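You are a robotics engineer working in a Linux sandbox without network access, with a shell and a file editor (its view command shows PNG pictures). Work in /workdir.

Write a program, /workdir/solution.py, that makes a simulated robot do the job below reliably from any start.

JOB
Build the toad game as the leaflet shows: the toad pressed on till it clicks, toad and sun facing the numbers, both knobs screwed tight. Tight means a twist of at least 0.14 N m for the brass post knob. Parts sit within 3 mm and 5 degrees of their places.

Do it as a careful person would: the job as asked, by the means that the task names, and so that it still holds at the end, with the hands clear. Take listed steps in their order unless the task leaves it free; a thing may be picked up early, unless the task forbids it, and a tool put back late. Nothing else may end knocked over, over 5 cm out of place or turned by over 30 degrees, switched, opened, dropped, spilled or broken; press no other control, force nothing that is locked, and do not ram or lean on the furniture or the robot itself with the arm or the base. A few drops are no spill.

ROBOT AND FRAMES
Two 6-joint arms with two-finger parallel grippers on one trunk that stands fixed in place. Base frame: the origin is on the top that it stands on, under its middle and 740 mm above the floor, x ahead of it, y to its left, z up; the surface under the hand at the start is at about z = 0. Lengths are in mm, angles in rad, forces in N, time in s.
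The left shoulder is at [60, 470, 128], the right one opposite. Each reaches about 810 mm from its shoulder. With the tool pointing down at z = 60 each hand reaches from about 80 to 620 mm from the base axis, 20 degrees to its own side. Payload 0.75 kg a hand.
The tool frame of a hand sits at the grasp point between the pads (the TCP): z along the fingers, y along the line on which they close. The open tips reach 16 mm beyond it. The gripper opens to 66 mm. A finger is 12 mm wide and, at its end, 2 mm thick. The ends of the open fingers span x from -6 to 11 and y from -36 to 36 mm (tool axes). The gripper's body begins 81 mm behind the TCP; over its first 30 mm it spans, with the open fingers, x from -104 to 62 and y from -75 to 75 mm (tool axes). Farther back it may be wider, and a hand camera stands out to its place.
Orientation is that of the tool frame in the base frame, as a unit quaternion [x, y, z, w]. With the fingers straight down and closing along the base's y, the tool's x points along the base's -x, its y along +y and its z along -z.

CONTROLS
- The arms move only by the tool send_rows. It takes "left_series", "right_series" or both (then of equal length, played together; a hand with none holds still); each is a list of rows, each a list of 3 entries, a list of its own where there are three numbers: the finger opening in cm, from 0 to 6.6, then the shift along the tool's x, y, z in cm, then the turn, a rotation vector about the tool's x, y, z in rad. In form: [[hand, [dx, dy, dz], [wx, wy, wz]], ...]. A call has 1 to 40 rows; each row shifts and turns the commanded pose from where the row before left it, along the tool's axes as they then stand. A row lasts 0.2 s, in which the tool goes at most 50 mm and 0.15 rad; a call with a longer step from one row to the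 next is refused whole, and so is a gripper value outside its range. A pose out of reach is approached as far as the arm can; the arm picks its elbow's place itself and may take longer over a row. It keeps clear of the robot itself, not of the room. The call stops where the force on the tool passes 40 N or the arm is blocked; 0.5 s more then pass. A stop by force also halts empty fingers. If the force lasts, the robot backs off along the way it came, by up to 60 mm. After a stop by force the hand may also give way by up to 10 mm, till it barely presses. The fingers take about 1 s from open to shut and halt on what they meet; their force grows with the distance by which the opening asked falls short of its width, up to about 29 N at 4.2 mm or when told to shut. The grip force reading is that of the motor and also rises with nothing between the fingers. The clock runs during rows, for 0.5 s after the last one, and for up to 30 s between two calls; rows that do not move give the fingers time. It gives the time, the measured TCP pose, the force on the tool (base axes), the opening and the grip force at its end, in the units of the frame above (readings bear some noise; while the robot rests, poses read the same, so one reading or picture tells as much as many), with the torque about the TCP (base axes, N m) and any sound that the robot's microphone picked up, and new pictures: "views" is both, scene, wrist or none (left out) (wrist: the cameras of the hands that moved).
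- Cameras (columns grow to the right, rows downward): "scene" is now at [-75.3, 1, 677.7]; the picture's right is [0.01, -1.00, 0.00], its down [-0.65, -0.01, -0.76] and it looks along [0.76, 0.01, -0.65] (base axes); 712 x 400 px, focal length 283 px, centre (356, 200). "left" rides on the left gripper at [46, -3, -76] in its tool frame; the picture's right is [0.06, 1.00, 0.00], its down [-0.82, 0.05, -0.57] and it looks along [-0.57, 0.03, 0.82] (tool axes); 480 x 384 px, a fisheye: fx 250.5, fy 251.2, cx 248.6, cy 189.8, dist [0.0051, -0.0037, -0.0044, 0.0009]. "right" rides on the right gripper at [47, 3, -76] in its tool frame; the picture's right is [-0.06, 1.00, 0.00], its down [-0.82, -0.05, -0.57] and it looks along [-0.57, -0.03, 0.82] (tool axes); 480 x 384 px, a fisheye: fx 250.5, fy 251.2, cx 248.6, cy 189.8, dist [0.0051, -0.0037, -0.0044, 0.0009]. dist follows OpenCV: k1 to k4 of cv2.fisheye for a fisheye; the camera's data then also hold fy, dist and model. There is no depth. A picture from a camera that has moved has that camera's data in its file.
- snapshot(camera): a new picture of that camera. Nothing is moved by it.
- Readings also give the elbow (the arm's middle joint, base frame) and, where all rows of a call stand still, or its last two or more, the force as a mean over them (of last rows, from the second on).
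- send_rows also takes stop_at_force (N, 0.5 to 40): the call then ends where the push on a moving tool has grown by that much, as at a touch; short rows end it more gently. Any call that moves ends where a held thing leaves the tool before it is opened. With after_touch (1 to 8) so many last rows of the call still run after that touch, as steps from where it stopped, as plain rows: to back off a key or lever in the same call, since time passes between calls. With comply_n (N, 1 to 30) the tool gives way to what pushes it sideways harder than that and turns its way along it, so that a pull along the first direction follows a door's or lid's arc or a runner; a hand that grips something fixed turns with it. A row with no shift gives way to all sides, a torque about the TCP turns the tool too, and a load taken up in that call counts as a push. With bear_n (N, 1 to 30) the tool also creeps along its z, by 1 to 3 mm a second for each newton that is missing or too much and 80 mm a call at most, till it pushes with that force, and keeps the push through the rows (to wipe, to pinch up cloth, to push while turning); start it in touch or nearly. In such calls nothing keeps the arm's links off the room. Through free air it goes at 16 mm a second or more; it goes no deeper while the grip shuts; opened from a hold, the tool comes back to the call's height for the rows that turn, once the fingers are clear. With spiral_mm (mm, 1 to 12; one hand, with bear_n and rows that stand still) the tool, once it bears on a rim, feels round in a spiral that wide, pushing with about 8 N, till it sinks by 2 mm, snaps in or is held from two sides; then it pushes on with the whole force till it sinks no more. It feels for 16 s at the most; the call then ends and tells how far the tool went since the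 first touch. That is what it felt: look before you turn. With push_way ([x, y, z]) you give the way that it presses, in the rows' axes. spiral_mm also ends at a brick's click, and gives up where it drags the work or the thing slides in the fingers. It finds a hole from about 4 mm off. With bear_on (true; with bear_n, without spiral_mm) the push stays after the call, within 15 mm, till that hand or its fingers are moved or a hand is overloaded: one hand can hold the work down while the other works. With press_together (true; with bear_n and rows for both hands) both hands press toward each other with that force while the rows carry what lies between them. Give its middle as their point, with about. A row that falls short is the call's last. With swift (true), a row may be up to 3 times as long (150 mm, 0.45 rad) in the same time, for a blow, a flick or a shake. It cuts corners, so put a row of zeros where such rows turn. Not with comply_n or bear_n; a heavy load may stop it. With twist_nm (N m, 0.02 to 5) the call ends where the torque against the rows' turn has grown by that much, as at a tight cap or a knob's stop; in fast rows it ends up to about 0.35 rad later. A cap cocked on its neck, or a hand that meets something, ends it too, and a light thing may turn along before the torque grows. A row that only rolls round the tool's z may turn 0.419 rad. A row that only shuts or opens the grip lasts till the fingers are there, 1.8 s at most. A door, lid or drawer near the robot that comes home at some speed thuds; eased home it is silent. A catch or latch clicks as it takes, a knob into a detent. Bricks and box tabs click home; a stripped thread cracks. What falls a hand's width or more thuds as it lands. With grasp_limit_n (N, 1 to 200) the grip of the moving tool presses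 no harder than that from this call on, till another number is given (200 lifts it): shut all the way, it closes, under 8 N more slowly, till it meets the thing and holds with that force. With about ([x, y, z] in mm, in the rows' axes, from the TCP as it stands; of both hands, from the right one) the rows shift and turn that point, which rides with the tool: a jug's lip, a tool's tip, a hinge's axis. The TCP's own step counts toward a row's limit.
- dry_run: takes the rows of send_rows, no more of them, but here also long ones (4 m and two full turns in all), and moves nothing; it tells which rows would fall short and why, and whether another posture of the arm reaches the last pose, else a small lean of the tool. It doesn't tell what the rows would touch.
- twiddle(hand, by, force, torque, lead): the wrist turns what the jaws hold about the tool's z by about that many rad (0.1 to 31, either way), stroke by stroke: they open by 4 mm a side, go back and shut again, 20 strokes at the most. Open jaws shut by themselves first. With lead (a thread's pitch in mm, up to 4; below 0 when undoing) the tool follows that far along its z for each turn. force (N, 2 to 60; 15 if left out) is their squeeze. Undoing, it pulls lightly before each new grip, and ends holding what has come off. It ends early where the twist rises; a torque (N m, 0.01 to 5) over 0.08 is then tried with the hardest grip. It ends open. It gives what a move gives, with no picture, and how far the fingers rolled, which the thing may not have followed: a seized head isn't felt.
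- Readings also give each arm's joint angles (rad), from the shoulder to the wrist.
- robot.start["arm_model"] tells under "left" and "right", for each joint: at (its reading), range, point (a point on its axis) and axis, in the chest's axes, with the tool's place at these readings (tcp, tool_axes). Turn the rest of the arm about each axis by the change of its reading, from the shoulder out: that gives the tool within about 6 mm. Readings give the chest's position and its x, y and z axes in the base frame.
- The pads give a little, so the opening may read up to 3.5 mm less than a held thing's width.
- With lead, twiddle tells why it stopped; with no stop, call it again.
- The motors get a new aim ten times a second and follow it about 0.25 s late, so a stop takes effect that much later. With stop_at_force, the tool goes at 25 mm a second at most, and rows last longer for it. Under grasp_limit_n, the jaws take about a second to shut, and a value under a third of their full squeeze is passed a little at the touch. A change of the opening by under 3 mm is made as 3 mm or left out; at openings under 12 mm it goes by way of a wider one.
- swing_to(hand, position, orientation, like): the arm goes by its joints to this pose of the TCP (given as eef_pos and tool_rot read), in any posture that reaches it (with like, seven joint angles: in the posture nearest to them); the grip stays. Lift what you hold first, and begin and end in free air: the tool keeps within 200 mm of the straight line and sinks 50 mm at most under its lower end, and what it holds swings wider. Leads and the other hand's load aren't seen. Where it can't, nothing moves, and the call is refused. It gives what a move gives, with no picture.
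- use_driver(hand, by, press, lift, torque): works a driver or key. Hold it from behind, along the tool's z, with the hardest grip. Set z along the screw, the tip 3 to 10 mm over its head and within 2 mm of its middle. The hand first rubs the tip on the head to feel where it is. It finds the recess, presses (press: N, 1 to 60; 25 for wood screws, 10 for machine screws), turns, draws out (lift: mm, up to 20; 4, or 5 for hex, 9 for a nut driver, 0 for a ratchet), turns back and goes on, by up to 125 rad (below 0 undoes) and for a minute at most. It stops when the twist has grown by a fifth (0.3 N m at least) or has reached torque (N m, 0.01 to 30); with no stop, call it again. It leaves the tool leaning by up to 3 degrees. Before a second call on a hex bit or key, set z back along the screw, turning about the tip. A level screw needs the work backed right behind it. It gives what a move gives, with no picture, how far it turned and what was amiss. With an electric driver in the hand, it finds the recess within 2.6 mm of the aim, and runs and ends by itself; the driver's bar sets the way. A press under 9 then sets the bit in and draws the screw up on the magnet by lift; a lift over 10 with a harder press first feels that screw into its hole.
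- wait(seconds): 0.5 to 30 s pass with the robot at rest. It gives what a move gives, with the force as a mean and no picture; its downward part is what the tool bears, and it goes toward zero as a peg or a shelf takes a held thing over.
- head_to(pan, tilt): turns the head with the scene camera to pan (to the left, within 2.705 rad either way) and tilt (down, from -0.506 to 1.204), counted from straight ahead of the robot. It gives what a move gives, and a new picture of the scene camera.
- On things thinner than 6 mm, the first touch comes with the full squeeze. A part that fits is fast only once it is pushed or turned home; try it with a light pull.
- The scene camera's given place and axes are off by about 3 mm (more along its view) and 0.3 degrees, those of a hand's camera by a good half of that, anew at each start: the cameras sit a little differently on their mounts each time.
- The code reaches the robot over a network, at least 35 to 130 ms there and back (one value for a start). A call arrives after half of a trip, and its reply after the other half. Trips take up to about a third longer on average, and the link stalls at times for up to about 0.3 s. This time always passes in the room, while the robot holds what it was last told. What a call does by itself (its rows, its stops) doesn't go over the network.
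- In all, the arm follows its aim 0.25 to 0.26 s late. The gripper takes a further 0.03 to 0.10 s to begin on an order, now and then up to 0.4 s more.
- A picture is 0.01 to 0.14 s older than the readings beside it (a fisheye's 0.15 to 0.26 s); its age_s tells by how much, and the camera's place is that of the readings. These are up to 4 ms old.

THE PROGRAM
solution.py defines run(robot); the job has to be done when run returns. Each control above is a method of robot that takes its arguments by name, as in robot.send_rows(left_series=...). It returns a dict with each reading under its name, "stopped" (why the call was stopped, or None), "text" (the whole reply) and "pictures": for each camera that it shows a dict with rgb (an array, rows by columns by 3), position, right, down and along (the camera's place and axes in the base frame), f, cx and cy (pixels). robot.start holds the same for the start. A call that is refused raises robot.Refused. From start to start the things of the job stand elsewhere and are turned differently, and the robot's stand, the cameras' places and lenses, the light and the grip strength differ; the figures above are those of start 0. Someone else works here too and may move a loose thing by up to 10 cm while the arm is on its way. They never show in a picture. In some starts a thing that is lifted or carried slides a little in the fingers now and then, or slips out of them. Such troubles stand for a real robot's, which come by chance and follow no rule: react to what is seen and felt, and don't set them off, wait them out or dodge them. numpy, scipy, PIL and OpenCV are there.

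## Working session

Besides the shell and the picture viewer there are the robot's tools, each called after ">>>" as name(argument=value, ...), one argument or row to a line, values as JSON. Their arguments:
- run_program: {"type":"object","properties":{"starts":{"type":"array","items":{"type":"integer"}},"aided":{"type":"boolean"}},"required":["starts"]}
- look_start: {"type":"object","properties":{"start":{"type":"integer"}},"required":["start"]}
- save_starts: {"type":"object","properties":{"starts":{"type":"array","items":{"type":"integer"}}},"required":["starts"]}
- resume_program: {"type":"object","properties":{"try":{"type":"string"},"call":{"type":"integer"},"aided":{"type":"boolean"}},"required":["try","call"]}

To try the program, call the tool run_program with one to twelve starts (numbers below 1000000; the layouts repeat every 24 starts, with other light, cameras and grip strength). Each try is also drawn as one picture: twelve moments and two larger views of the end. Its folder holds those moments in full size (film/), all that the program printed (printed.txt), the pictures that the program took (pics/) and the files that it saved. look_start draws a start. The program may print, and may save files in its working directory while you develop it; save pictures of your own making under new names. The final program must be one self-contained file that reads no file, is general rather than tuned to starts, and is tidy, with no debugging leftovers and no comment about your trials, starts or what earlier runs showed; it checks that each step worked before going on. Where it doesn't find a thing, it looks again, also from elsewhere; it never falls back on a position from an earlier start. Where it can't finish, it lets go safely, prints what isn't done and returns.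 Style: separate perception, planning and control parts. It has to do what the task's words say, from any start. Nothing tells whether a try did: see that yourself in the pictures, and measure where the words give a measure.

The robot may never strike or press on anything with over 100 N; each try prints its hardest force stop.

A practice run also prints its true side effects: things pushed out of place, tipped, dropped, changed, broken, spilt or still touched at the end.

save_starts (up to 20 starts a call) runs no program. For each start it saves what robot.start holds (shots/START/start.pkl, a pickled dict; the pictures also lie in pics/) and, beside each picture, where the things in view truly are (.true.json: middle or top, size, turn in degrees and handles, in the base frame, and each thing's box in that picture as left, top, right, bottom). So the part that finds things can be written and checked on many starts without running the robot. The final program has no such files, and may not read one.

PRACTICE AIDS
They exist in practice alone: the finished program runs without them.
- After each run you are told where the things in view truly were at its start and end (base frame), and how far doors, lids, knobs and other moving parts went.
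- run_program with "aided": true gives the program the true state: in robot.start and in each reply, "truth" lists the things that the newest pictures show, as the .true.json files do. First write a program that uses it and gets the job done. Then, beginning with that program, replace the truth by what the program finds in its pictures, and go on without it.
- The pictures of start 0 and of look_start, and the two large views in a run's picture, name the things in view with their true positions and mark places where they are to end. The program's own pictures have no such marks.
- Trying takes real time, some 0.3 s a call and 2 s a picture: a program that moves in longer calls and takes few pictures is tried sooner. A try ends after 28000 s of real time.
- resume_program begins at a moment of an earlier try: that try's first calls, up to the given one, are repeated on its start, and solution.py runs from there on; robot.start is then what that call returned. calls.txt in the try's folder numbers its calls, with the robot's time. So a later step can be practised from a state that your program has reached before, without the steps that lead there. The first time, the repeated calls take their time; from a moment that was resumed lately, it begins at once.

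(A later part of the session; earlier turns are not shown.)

```bash
cd /workdir && cat src/d_scene.py
```

```text
# How far a fit may move a thing: mm along and degrees about its own axes.
FLAT = ((30, 30, 0.02), (0.01, 0.01, 15))
SETTLED = ((2.5, 2.5, 0.02), (0.01, 0.01, 1.5))
STEADY = ((1.2, 1.2, 0.02), (0.01, 0.01, 0.45))
SEATED = ((0.5, 0.5, 0.15), (0.15, 0.15, 0.25))
THREADED = ((0.15, 0.15, 1.5), 0.02)
RESTING, LEANING, FAST = (4.0, 5.0), (2.5, 2.0), (0.02, 0.02)
FURNITURE = ("cabinet", "board tray", "deck tray")
SMALL = ("toad", "wheel", "bridge", "knob")
# Ranges of x and y: the table, and where each small thing is looked for first.
TABLE = np.array([(120.0, 760.0), (-600.0, 600.0)])
HAUNTS = {"bridge": ((500, 740), (130, 520)), **dict.fromkeys(("toad", "wheel", "knob"), ((420, 720), (-550, -110)))}


@functools.cache
def lies_of(kind, fallen):
    """The poses in which a thing may lie on a spot: upright, or in any way."""
    shape = SHAPES[kind]
    stances = turns(EX, 15, -90, 90) if kind in RACKS else np.eye(4) if kind == "deck" else shape.stances()
    stances = stances if fallen or kind == "bridge" else np.eye(4)
    yaws = np.eye(4) if kind == "knob" and not fallen else turns(EZ, 10 if kind in SMALL else 5)
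    return combos(slide(EZ, (0, DECK_REST_Z - TRAY_Z) if kind == "deck" else 0), shape.laid(combos(yaws, stances)))


class Grip:
    """What carries a held thing: the pads of a hand, between which it may slide and turn a little; a board only in their plane."""

    def __init__(self, arm):
        self.arm, self.link, self.width, self.troubles = arm, Link(shift(*PAD)), arm.opening, 0
        self.play = ((2.5, 0.5, 2.5), (1.2, 4.0, 1.2))

    def square_up(self, thing):
        """Lays a board that is pinched by its faces flat against the pads."""
        T = shift(*-PAD) @ thing.in_hand
        if thing.kind in RACKS and abs(T[1, 1]) > 0.8:
            T = pose(rotation(np.cross(T[:3, 1] * np.sign(T[1, 1]), EY))) @ T
            self.link.set(shift(*PAD))
            thing.link.set(moved(T, -T[1, 3] * EY))
            self.play = ((2.5, 0.8, 2.5), (0.3, 4.0, 0.3))

    def renew(self):
        """From now on the thing may sit otherwise in the fingers than earlier views show it."""
        self.link = copy.copy(self.link)

    @property
    def chain(self):
        return self.arm.chain + [self.link]

    @property
    def free(self):
        return {self.link: self.play, **self.arm.free}


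class Thing:
    """A thing of the job; its link leads from what carries it: the base, another thing or a grip."""

    def __init__(self, kind, T=np.eye(4), carrier=None):
        self.kind, self.shape = kind, SHAPES[kind]
        self.link, self.carrier, self.failed_grasps = Link(T), carrier, []
        self.looseness = STEADY if kind == "cabinet" else SETTLED

    @property
    def chain(self):
        return ([] if self.carrier is None else self.carrier.chain) + [self.link]

    @property
    def T(self):
        return chain_pose(self.chain)

    @property
    def middle(self):
        return apply(self.T, self.shape.centre)

    @property
    def free(self):
        return {self.link: self.looseness, **({} if self.carrier is None else self.carrier.free)}

    @property
    def held(self):
        return isinstance(self.carrier, Grip)

    @property
    def on_cabinet(self):
        """Whether it goes along when the cabinet slides."""
        return self.kind == "cabinet" or isinstance(self.carrier, Thing) and self.carrier.on_cabinet

    @property
    def in_hand(self):
        """The pose of a held thing in the tool's frame."""
        return self.carrier.link.T @ self.link.T

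    def as_now(self):
        """The thing as a picture shows it: if it is held, a twin that stays behind when the arm moves on."""
        if not self.held:
            return self
        twin = copy.copy(self)
        twin.carrier = copy.copy(self.carrier)
        twin.carrier.arm = copy.copy(self.carrier.arm)
        return twin

    def put(self, T):
        self.link.set(inv(chain_pose(self.chain[:-1])) @ T)

    def stand_for(self, T):
        """Takes such a side of a symmetric thing for its top that a pose meant for it is upright; returns that pose."""
        S = min(self.shape.symmetries, key=lambda S: round(tilt_of(T @ S), 3))
        self.put(self.T @ S)
        return T @ S

    def pass_to(self, carrier, looseness):
        T, self.carrier, self.looseness = self.T, carrier, looseness
        self.put(T)

    def pin(self, spot):
        """Takes the thing as built in on a spot."""
        self.carrier, self.looseness = spot.base, SEATED
        self.put(spot.T)
        self.link.pinned = True


class Spot:
    """A pose for a thing, which goes along with the thing that it is on."""

    def __init__(self, base, T):
        self.base, self.place = base, T if base is None else inv(base.T) @ T

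    @property
    def T(self):
        return self.place if self.base is None else self.base.T @ self.place

    def tool(self, thing, height, aside=np.zeros(3)):
        """The tool's pose that has a held thing at a height over this pose."""
        return moved(self.T @ shift(*aside), height * EZ) @ inv(thing.in_hand)

    def misses(self, thing):
        """Where a thing's marks are, counted from where they should be."""
        marks = thing.shape.marks
        return min((apply(inv(self.T) @ thing.T @ S, marks) - marks for S in thing.shape.symmetries), key=norm)

    def seats(self, thing):
        """Whether a thing sits here; the toad and a knob do so before they are made fast."""
        return bool(np.all(np.abs(self.misses(thing)) < {"knob": (6, 6, 12), "toad": (3.5, 3.5, 4.5)}.get(thing.kind, (3.5, 3.5, 3))))


def merit(evidence):
    edges, colours = evidence
    return edges + 0.6 * colours


def grid_poses(xs, ys, step):
    return combos(slide(EX, span(*xs, step)), slide(EY, span(*ys, step)))


class Scene:
    """What is known of the things on the table."""

    def __init__(self):
        self.things = []

    def all(self, *kinds):
        return [thing for thing in self.things if thing.kind in kinds]

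    def one(self, kind):
        return self.all(kind)[0]

    def forget(self, thing):
        """Takes a thing as lost; its pose stays that at which it was last."""
        thing.pass_to(None, RESTING)
        self.things = [other for other in self.things if other is not thing]

    def balance(self, view):
        """Takes the colour of the bare table as the picture's white, if enough of it shows."""
        points = grid_poses((100, 690), (-560, 560), 16)[:, :3, 3] + 0.5 * EZ
        colours = lookup(view.picture.rgb, view.pixels(points[view.in_sight(points)])).astype(float) + 2
        red, blue = np.log(colours[:, 0] / colours[:, 1]), np.log(colours[:, 2] / colours[:, 1])
        colours = colours[(np.abs(red - 0.11) < 0.14) & (np.abs(blue + 0.22) < 0.14) & (colours[:, 1] > 80)]
        if len(colours) >= 25:
            view.picture.white = np.median(colours / colours[:, 1:2], axis=0) * np.percentile(colours[:, 1], 60)

    @staticmethod
    def evidence(views, thing):
        """How well the views bear out a thing's pose: the shares of its edges and of its colours."""
        matches = [EdgeMatch(view, thing) for view in views]
        for match in matches:
            match.seek(2)
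        shares, areas = np.transpose([view.colour_share(thing) for view in views])
        plain = thing.kind in ("leaflet", "board tray", "deck tray")
        bore = np.sign(sum(view.bore_shows(thing) for view in views)) if thing.kind == "knob" else 0
        return support(matches), 1.0 if plain else shares @ areas / (areas.sum() + 5) * (1 + 0.7 * bore)

    def locate(self, thing, views, poses, looseness=FLAT, keep=4, least_shown=0.0, **options):
        """Puts a thing at the best of many poses (base frame) at which enough of it shows; returns the evidence for it."""
        for view in views:
            view.items = view.others(thing) + [thing.as_now()]
        trials = []
        for T in best_poses(views, thing, poses, keep, **options):
            thing.put(T)
            fit([(view, thing) for view in views], {thing.link: looseness}, COARSE_FIT[1:])
            thing.link.accept(looseness)
            shown = not least_shown or any(view.share_shown(thing) > least_shown for view in views)
            alone = all(norm(other.middle - thing.middle) > 12 for other in self.all(thing.kind) if other is not thing)
            trials.append((self.evidence(views, thing) if shown and alone else (0, 0), thing.link.home))
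        evidence, T = max(trials, key=lambda trial: merit(trial[0]))
        thing.link.set(T)
        return evidence

    def find_in_hand(self, thing, views):
        """Finds a thing that may have slid or turned in the fingers: a little, by much, or also out of their plane."""
        start = thing.link.T
        trials = [(self.evidence(views, thing)[0] + 0.08, start)]
        for mm, deg, step, twist in ((12, 30, 3, 0), (30, 90, 3, 0), (9, 30, 6, 42))[:2 + (thing.kind in SMALL)]:
            spins = turns(EZ, 7 * deg / 30, -deg, deg) if thing.kind == "toad" and not twist else np.eye(4)
            slides = combos(slide(EX, span(-mm, mm, 3)), slide(EZ, span(-mm, mm, 3)), turns(EY, step, -deg, deg),
                            turns(EX, 7, -twist, twist), turns(EZ, 14, -twist, twist))
            edges, _ = self.locate(thing, views, combos(chain_pose(thing.carrier.chain), slides, start, spins), (1.5, 2.0))
            trials.append((edges, thing.link.T))
            if max(trial[0] for trial in trials) > 0.66:
                break
        best = max(trials, key=lambda trial: trial[0])[1]
        thing.link.set(best)
        if best is not start:
            thing.carrier.square_up(thing)

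    def find_close_by(self, thing, views):
        """Finds a small thing that may lie a little otherwise than thought, or on another of its sides."""
        shape, middle, start = thing.shape, thing.middle, thing.T
        near = combos(grid_poses((-15, 15), (-15, 15), 3), start, shift(*shape.centre), turns(EZ, 6, -18, 18), shift(*-shape.centre))
        spots = combos(grid_poses((-18, 18), (-18, 18), 3), shift(*middle[:2], self.ground(middle[None])[0][0]))
        trials = [(merit(self.evidence(views, thing)) + 0.04, start)]
        trials.append((merit(self.locate(thing, views, near, RESTING)), thing.T))
        for stance in shape.stances():
            poses = combos(spots, shape.laid(combos(turns(EZ, 10), stance)))
            trials.append((merit(self.locate(thing, views, poses, RESTING, keep=2, least_shown=0.45)) - 0.04, thing.T))
        best = max(trials, key=lambda trial: trial[0])[1]
        thing.put(best)
        if best is not start:
            self.set_down(thing)

    def find_near(self, thing, view):
        """Finds a large thing again that may have been moved: a little, or else by much; returns whether it was found."""
        start = thing.T
        for mm, deg, step in ((30, 15, 6), (130, 70, 8)):
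            if self.locate(thing, [view], combos(start, grid_poses((-mm, mm), (-mm, mm), step), turns(EZ, step / 2, -deg, deg)))[0] > 0.55:
                return True
        thing.put(start)
        return False

    def ground(self, points):
        """The height of the flat surface that lies on top at each point, and the thing that it belongs to."""
        heights, owners = np.zeros(len(points)), np.full(len(points), None)
        for thing in self.all(*FURNITURE, "deck"):
            local, slab = apply(inv(thing.T), points), thing.shape.solids[0].corners
            top = thing.T[2, 3] + slab[:, 2].max()
            over = np.all(np.abs(local[:, :2]) < slab[:, :2].max(0), axis=1) & (heights < top) & (not thing.held)
            heights[over], owners[over] = top, thing
        return heights, owners

    def spots(self, xs, ys, step):
        """Points of the ground within a rectangle on which nothing known stands, and the leaflet does not lie."""
        points = grid_poses(xs, ys, step)[:, :3, 3]
        points[:, 2] = self.ground(points)[0]
        for thing in self.things:
            height, room = (0, 18) if thing.kind == "leaflet" else (9, 2)
            points = points[thing.shape.depth(apply(inv(thing.T), points + height * EZ)) > room]
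        return points

    def perches(self, thing):
        """Poses off the ground in which a lost thing may be: about where it was last, or in or on its places."""
        step, centre = next(step for step in STEPS if step.kind == thing.kind), thing.shape.centre
        seeds = np.vstack([thing.T[None], combos(self.one(step.base).T, step.places, slide(EZ, span(0, step.lips[0], 4)))])
        return combos(grid_poses((-12, 12), (-12, 12), 6), seeds, shift(*centre), turns(EX, 8, -24, 24), turns(EY, 6, -18, 18),
                      turns(EZ, 6, -12, 12), shift(*-centre))

    def search(self, thing, views, spots, fallen):
        """Looks for a thing at many spots, in each way that it may lie; if it is found, it joins the scene."""
        colour = collections.Counter(thing.shape.skin_colour).most_common(1)[0][0]
        middles, hints, last = spots + min(thing.shape.centre[2], 12) * EZ, np.zeros(len(spots)), thing.T
        for view in views:
            near = cv2.dilate(view.picture.colour_map(colour), np.ones((25, 25) if thing.kind == "bridge" else (7, 7), np.uint8))
            hints += lookup(near, view.pixels(middles)) * view.in_sight(middles)
        lies = lies_of(thing.kind, fallen)
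        spots = spots[np.argsort(-hints)[:min(np.sum(hints > 0.4), 600000 // len(lies))]]
        searches = [(combos([pose(position=spot) for spot in spots], lies), dict(keep=20, cell=60))][:len(spots)]
        trials = []
        for poses, options in searches + ([(self.perches(thing), dict(keep=8))] if fallen else []):
            edges, colours = self.locate(thing, views, poses, RESTING, least_shown=0.45, **options)
            trials += [(merit((edges, colours)), thing.T)] if edges > 0.62 and colours > 0.45 else []
        thing.put(max(trials, key=lambda trial: trial[0])[1] if trials else last)
        if trials:
            if thing.kind == "bridge" or fallen and thing.kind in SMALL:
                self.find_close_by(thing, views)
            self.set_down(thing)
            self.things.append(thing)
        for view in views:
            view.items = view.others(thing) + ([thing] if trials else [])
        return bool(trials)

    def set_down(self, thing):
        """Lets a thing rest on what lies under it: quite flat, if it nearly is."""
        thing.put(min(thing.T @ thing.shape.symmetries, key=tilt_of))
        heights, owners = self.ground(thing.middle[None])
        level = tilt_of(thing.T) < 3 * DEG and abs(thing.T[2, 3] - heights[0]) < 2.5
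        if level:
            thing.put(flat(*thing.T[:2, 3], yaw_of(thing.T), heights[0]))
        thing.pass_to(owners[0], SETTLED if level else LEANING)

    def find_large_things(self, view):
        """Finds the cabinet, the deck, the trays and the leaflet in a view of the whole table."""
        def find(kind, *factors):
            thing = Thing(kind)
            edges, colours = self.locate(thing, [view], combos(*factors), keep=6)
            if edges < 0.55 or colours < 0.35:
                raise Trouble(f"the {kind} was not found")
            self.things.append(thing)
            return thing

        self.things = []
        find("cabinet", grid_poses((380, 640), (-160, 160), 9), turns(EZ, 5))
        deck = find("deck", grid_poses((360, 600), (-450, -150), 8), turns(EZ, 5), shift(z=DECK_REST_Z))
        tray = find("deck tray", deck.T, grid_poses((-12, 12), (-68, -32), 4), turns(EZ, 2, -6, 6), shift(z=-DECK_REST_Z))
        deck.pass_to(tray, SETTLED)
        find("leaflet", grid_poses((130, 260), (-220, 220), 7), turns(EZ, 3, 60, 120))
        tray = find("full board tray", grid_poses((420, 600), (180, 440), 7), turns(EZ, 4, 40, 140))
        tray.kind, tray.shape = "board tray", SHAPES["board tray"]
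        boards = [Thing(kind, shift(0, y, TRAY_Z), tray) for kind, ys in RACKS.items() for y in ys]
        self.things += boards
        view.items += boards

    @staticmethod
    def orient(view, landmark, link, reach_deg):
        """Turns a link of the view's camera, which may be off by some degrees, till a landmark fits."""
        camera, start, trials = view.T, link.T, []
        pan, roll = span(-reach_deg, reach_deg, 0.6) * DEG, span(-reach_deg, reach_deg, 1.5) * DEG
        poses = combos(camera, turn(EX, pan), turn(EY, pan), turn(EZ, roll), inv(camera) @ landmark.T)
        before = chain_pose(view.chain[:view.chain.index(link)])
        for T in best_poses([view], landmark, poses, keep=4, blur=2.2):
            link.T = inv(before) @ landmark.T @ inv(T) @ before @ start
            trials.append((support(fit([(view, landmark)], {link: (15, reach_deg)}, COARSE_FIT)), link.T))
            link.T = start
        quality, link.T = max(trials, key=lambda trial: trial[0])
        return quality

    def align(self, view, link):
        """Shifts a link of the view's camera, which may be off by a centimetre, till the thing that shows most fits, with all on it."""
        groups, extents = collections.defaultdict(list), collections.Counter()
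        for _, thing in self.sightings([view]):
            if not thing.held:
                groups[thing.chain[0]].append((view, thing))
                extents[thing.chain[0]] += view.edges(thing)[1].sum()
        if max(extents.values(), default=0) < 600:
            return
        offsets, trials = [*7 * np.eye(3), *-7 * np.eye(3), *itertools.product((4.5, -4.5), repeat=3)], []
        for link.T in [link.T, np.eye(4), *(shift(*offset) for offset in offsets)]:
            trials.append((support(fit(groups[max(extents, key=extents.get)], view.free, COARSE_FIT)) + 0.04 * (not trials), link.T))
            if trials[-1][0] > 0.83:
                break
        link.T = max(trials, key=lambda trial: trial[0])[1]

    def sightings(self, views, reach=520):
        """The pairs of a view and a thing that lies near enough before its camera."""
        pairs = []
        for view in views:
            for thing in (item for item in view.items if isinstance(item, Thing) and item.kind != "leaflet"):
                local = apply(inv(view.T), thing.middle)
                near = view.picture.lens is None or norm(local) < min(reach, 12 * thing.shape.radius)
                if near and local[2] > -thing.shape.radius:
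                    pairs.append((view, thing))
        return pairs

    def refine(self, views, spreads=FINE_FIT, loose=()):
        """Fits the cameras and the things in sight to the views; `loose` frees more links, or frees them more."""
        sightings, free = self.sightings(views), {}
        for owner in [*views, *(thing for _, thing in sightings)]:
            free.update(owner.free)
        matches = fit(sightings, {**free, **dict(loose)}, spreads)
        for _, thing in sightings:
            for link, looseness in thing.free.items():
                link.accept(looseness)
        return matches
```

```bash
cd /workdir && cat src/j_job.py; cat /tmp/d1.py; cat tools/mv.py
```

```text
# =============================================================================
# THE JOB
# =============================================================================
class Job:
    """The leaflet's steps in their order, each tried again when something goes wrong."""
    ATTEMPTS = 10

    def __init__(self, station, planner):
        self.scene, self.station, self.planner = station.scene, station, planner
        self.scout, self.hauler, self.fitter, self.fastener = (skills(station, planner) for skills in (Scout, Hauler, Fitter, Fastener))
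        self.parts, self.site, self.unfastened = [], None, None
        self.open_places = {step.kind: list(step.places) for step in STEPS}

    def persist(self, action, *arguments):
        """Tries an action till it works; after each trouble, or a calculation without a solution, the hands are taken clear first."""
        for attempt in range(self.ATTEMPTS):
            try:
                for arm in sorted(self.station.arms, key=lambda arm: arm.load is not None) if attempt else ():
                    self.fitter.recover(arm)
                return action(*arguments)
            except (Trouble, ValueError) as trouble:
                print(f"Trouble: {trouble}.")
        raise Trouble("there were too many troubles with one step")

    def survey(self):
        self.parts = self.scout.survey()
        self.site = self.planner.work_site()

    def set_cabinet(self):
        self.scout.check_table()
        self.hauler.place_cabinet(self.site)

    def choose(self, step):
        """The part and the place of a step that are easiest to bring together now."""
        def cost(pair):
            spot = Spot(base, base.T @ pair[1])
            return 0.0 if spot.seats(pair[0]) else Router(self.planner, pair[0]).route(spot.T, step.lips[0]).cost

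        loose = [part for part in self.parts if part.kind == step.kind and not part.link.pinned]
        for part in loose:
            if part not in self.scene.things:
                self.scout.find_again(part)
        base = self.scene.one(step.base)
        pairs = list(itertools.product([part for part in loose if part.held] or loose, self.open_places[step.kind]))
        return min(pairs, key=cost) if len(pairs) > 1 else pairs[0]

    def make_way(self, part):
        """Slides the cabinet back if it is astray and still without boards, or aside if it keeps the hands from a part."""
        cabinet = self.scene.one("cabinet")
        distance, angle = gap_between(cabinet.T, self.site)
        astray = (distance > 25 or angle > 10 * DEG) and self.open_places["sun board"]
        if not any(arm.load for arm in self.station.arms):
            self.hauler.place_cabinet(berth(self.planner, part, self.site if astray else cabinet.T))

    def put_in(self, step):
        """Puts one more part of a step into its place, unless it has dropped in there, and lets go of it."""
        part, place = self.choose(step)
        self.make_way(part)
        base, self.station.sounds = self.scene.one(step.base), ""
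        spot = Spot(base, base.T @ place)
        if part.held or not spot.seats(part):
            spot = self.fitter.fetch(part, step, place)
            self.fitter.insert(part, spot, step.lips)
            if step.kind == "knob":
                self.fastener.start_knob(part, spot)
            else:
                self.fitter.let_go(part.carrier.arm, spot)
        if step.kind == "knob":
            self.fastener.thread(part, spot, spot.misses(part)[0, 2])
        else:
            self.fitter.check_seat(part, spot)
        self.unfastened = part, spot, place

    def build_in(self, step):
        """Builds in one more part of a step; a part that is in its place already only has to be made fast."""
        self.scout.check_table()
        if self.unfastened is None or self.unfastened[0] not in self.scene.things:
            self.unfastened = None
            self.put_in(step)
        part, spot, place = self.unfastened
        if step.kind == "toad":
            self.fastener.press_toad(part)
        elif step.kind == "knob":
            self.fastener.screw(part, spot)
        self.open_places[step.kind] = [other for other in self.open_places[step.kind] if other is not place]
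        self.unfastened = None
        print(f"Built in: {step.kind}.")

    def ferry(self, knob):
        """Takes a knob over the bare deck to the left arm's side, for later the boards stand in the way."""
        self.scout.check_table()
        if knob not in self.scene.things:
            self.scout.find_again(knob)
        self.make_way(knob)
        self.fitter.fetch(knob, STEPS[-1], STEPS[-1].places[0], bearer=self.station.arms[0])
        self.fitter.rest(knob, self.planner.free_spot(knob.carrier.arm))

    def take_step(self, step):
        if step.kind == "toad":
            knobs, shoulder = [part for part in self.parts if part.kind == "knob"], self.station.arms[1].linkage.shoulder
            self.persist(self.ferry, max(knobs, key=lambda knob: norm(knob.middle - shoulder)))
        while self.open_places[step.kind]:
            self.persist(self.build_in, step)

    def build(self):
        self.persist(self.survey)
        self.persist(self.set_cabinet)
        for step in STEPS:
            self.take_step(step)

    def clear_hands(self):
        """Sets down what is held, and takes both arms aside."""
        for arm in self.station.arms:
            self.fitter.withdraw(arm)
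            if arm.load is not None:
                self.fitter.put_away(arm)
        for arm in self.station.arms:
            self.fitter.park(arm)


def run(robot):
    station = Station(robot, Scene())
    job = Job(station, Planner(station.scene, station.arms))
    for action in (job.build, functools.partial(job.persist, job.clear_hands)):
        try:
            action()
        except Trouble as trouble:
            print(f"Stopped: {trouble}.")
    undone = [f"{len(places)} x {kind}" for kind, places in job.open_places.items() if places]
    print("Not done: " + ", ".join(undone) + "." if undone else "The toad game is built.")
exec(open('/workdir/tools/mv.py').read())
J=load('/workdir/runs/067_start320/c1290')
for t in J.scene.things: print(t.kind,P(t.T),np.round(t.middle),t.link.pinned,getattr(t.carrier,'kind',None))
print([P(p) for p in J.open_places['side board']])
th=[t for t in J.scene.all('side board') if not t.link.pinned][0]; cab=J.scene.one('cabinet'); goal=cab.T@J.open_places['side board'][0]
r=Router(J.planner,th); print(np.isfinite(r.holds(goal,55,False)[0]).sum(1),np.isfinite(r.holds(goal,55)[0]).sum(1))
for o in J.scene.things:
    r.obstacles=J.planner.obstacles(without=[th,o]); print(o.kind,np.isfinite(r.holds(goal,55)[0]).sum(1))
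import glob
for _f in sorted(glob.glob('/workdir/src/*.py'))+['/workdir/tools/hook.py']: exec(compile(open(_f).read(),_f,'exec'))
def tool_of(st,h): return pose(Rotation.from_quat(st[h+'_tool_rot']).as_matrix(),st[h+'_eef_pos'])
def onplane(pic,T,px,axis,val):
    r=pic.rays(px)@T[:3,:3].T; t=(val-T[axis,3])/r[...,axis]; return T[:3,3]+t[...,None]*r
def gridded(pic,s=2,roi=None,gamma=0.5,step=20):
    x0,y0,w,h=roi or (0,0,pic.width,pic.height)
    im=(255*(pic.rgb[y0:y0+h,x0:x0+w,::-1]/255.)**gamma).astype(np.uint8); im=cv2.resize(im,None,fx=s,fy=s,interpolation=cv2.INTER_CUBIC)
    for x in range(-(-x0//step)*step,x0+w,step):
        cv2.putText(im,str(x),(int((x-x0+.5)*s)-10,10),0,0.33,(0,255,255),1)
        for y in range(-(-y0//step)*step,y0+h,step): cv2.circle(im,(int((x-x0+.5)*s),int((y-y0+.5)*s)),1,(0,0,255),-1)
    for y in range(-(-y0//step)*step,y0+h,step): cv2.putText(im,str(y),(0,int((y-y0+.5)*s)+4),0,0.33,(0,255,255),1)
    return im
def rectify(v,T,a,b,axes='xz',at=0.0,s=4,gamma=.7,step=10):
    A,B=np.meshgrid(np.arange(a[0],a[1],1/s),np.arange(b[1],b[0],-1/s)); Q=np.full(A.shape+(3,),float(at)); Q[...,'xyz'.index(axes[0])]=A; Q[...,'xyz'.index(axes[1])]=B
    im=cv2.remap(v.picture.rgb[:,:,::-1].copy(),v.pixels(apply(T,Q)).astype(np.float32),None,cv2.INTER_CUBIC); im=(255*(im/255.)**gamma).astype(np.uint8)
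    for x in range(int(np.ceil(a[0]/step))*step,a[1],step):
        for y in range(int(np.ceil(b[0]/step))*step,b[1],step): cv2.circle(im,(int((x-a[0])*s),int((b[1]-y)*s)),2 if x%(5*step)==0 and y%(5*step)==0 else 1,(255,0,0) if x==0 or y==0 else (0,255,0),-1)
    return im
def zoom(v,thing,size=110,s=3,gamma=.75,lines=True,items=None):
    u=v.pixels(thing.middle if hasattr(thing,'middle') else thing)
    return draw(v,s,gamma,(u[0]-size/2,u[1]-size/2,size,size),(items or [thing]) if lines else [])
def truth_poses(things):
    out=[]
    for t in things:
        k=KN.get(t['name']) or ('board tray' if t['centre'][1]>0 else 'deck tray'); sh=SHAPES[k]; c=t['centre']
        T=flat(c[0],c[1],t['yaw']*DEG,t['foot_top_z'][0])@shift(-sh.centre[0],-sh.centre[1])
        out.append((k,T,t['tilt']))
    return out
def layout(s):
    th={}
    for n in (s%24,s%24+24):
      for f in glob.glob(f'/workdir/shots/{n}/pics/000_*.true.json'):
        for t in json.load(open(f))['things']:
            if not any(k[0]==t['name'] and norm(np.subtract(k[1],t['centre']))<4 for k in th): th[(t['name'],tuple(t['centre']))]=t
    out=truth_poses(th.values()); ks=[o[0] for o in out]; get=lambda k:[o[1] for o in out if o[0]==k][0]
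    if 'board tray' not in ks: out.append(('board tray',get('sun board')@shift(0,-122,-5),0))
    if 'deck tray' not in ks: out.append(('deck tray',get('deck')@shift(0,-50,-23),0))
    if 'leaflet' not in ks: out.append(('leaflet',flat(200,0,90*DEG),0))
    return out
class Fake:
    Refused=Exception
    def __init__(s,n): s.start=pickle.load(open(f'/workdir/shots/{n}/start.pkl','rb'))
    def snapshot(s,camera): return s.start
def bundle(pairs,free,build,Pm,names,spreads,sd=2.0):
    from scipy.spatial import cKDTree
    col={l:6*k for k,l in enumerate(free)}; n=6*len(free); N=n+len(names); P0=dict(Pm)
    stiff=np.concatenate([np.r_[np.broadcast_to(mm,3),np.broadcast_to(dg,3)*DEG] for mm,dg in free.values()])**-2.0
    for sp in spreads:
        sh=build(Pm); Dp=[]
        for k in names:
            Q=dict(Pm); Q[k]+=0.01; s2=build(Q); d,j=cKDTree(s2.point).query(sh.point); dd=(s2.point[j]-sh.point)/0.01; dd[d>0.05]=0; Dp.append(dd)
        Dp=np.array(Dp); H=np.diag(np.r_[stiff,np.full(len(names),sd**-2)]); g=np.r_[stiff*np.concatenate([step_between(l.T,l.home) for l in free]),[(P0[k]-Pm[k])/sd**2 for k in names]]; ee=[]
        for v,it,tag in pairs:
            if tag: it.shape=sh
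        for v,it,tag in pairs:
            m=EdgeMatch(v,it)
            if not len(m.points): continue
            m.seek(math.ceil(2.5*sp)); miss,share,local=m.residuals(sp); cam=v.T
            pull=np.einsum('ni,nij->nj',m.normal,v.picture.slopes(local))@cam[:3,:3].T
            Jm=np.zeros((len(miss),N)); link_slopes(it.chain,1,apply(cam,local),pull,col,Jm); link_slopes(v.chain,-1,apply(cam,local),pull,col,Jm)
            if tag: Jm[:,n:]=np.einsum('knj,nj->nk',Dp[:,m.index],pull@it.T[:3,:3]); ee.append(support([m]))
            W=Jm.T*(share*m.extent/(10*sp**2)); H+=W@Jm; g+=W@miss
        C=np.linalg.inv(H); st=C@g
        for l,k in col.items(): l.T=l.T@step_pose(st[k:k+6])
        for k,d in zip(names,st[n:]): Pm[k]+=float(d)
    sh=build(Pm)
    for v,it,tag in pairs:
        if tag: it.shape=sh
    print('support %.2f'%np.mean(ee),' '.join('%s=%.2f(%.2f)'%(k,Pm[k],s) for k,s in zip(names,np.sqrt(np.diag(C)[n:]))))
```

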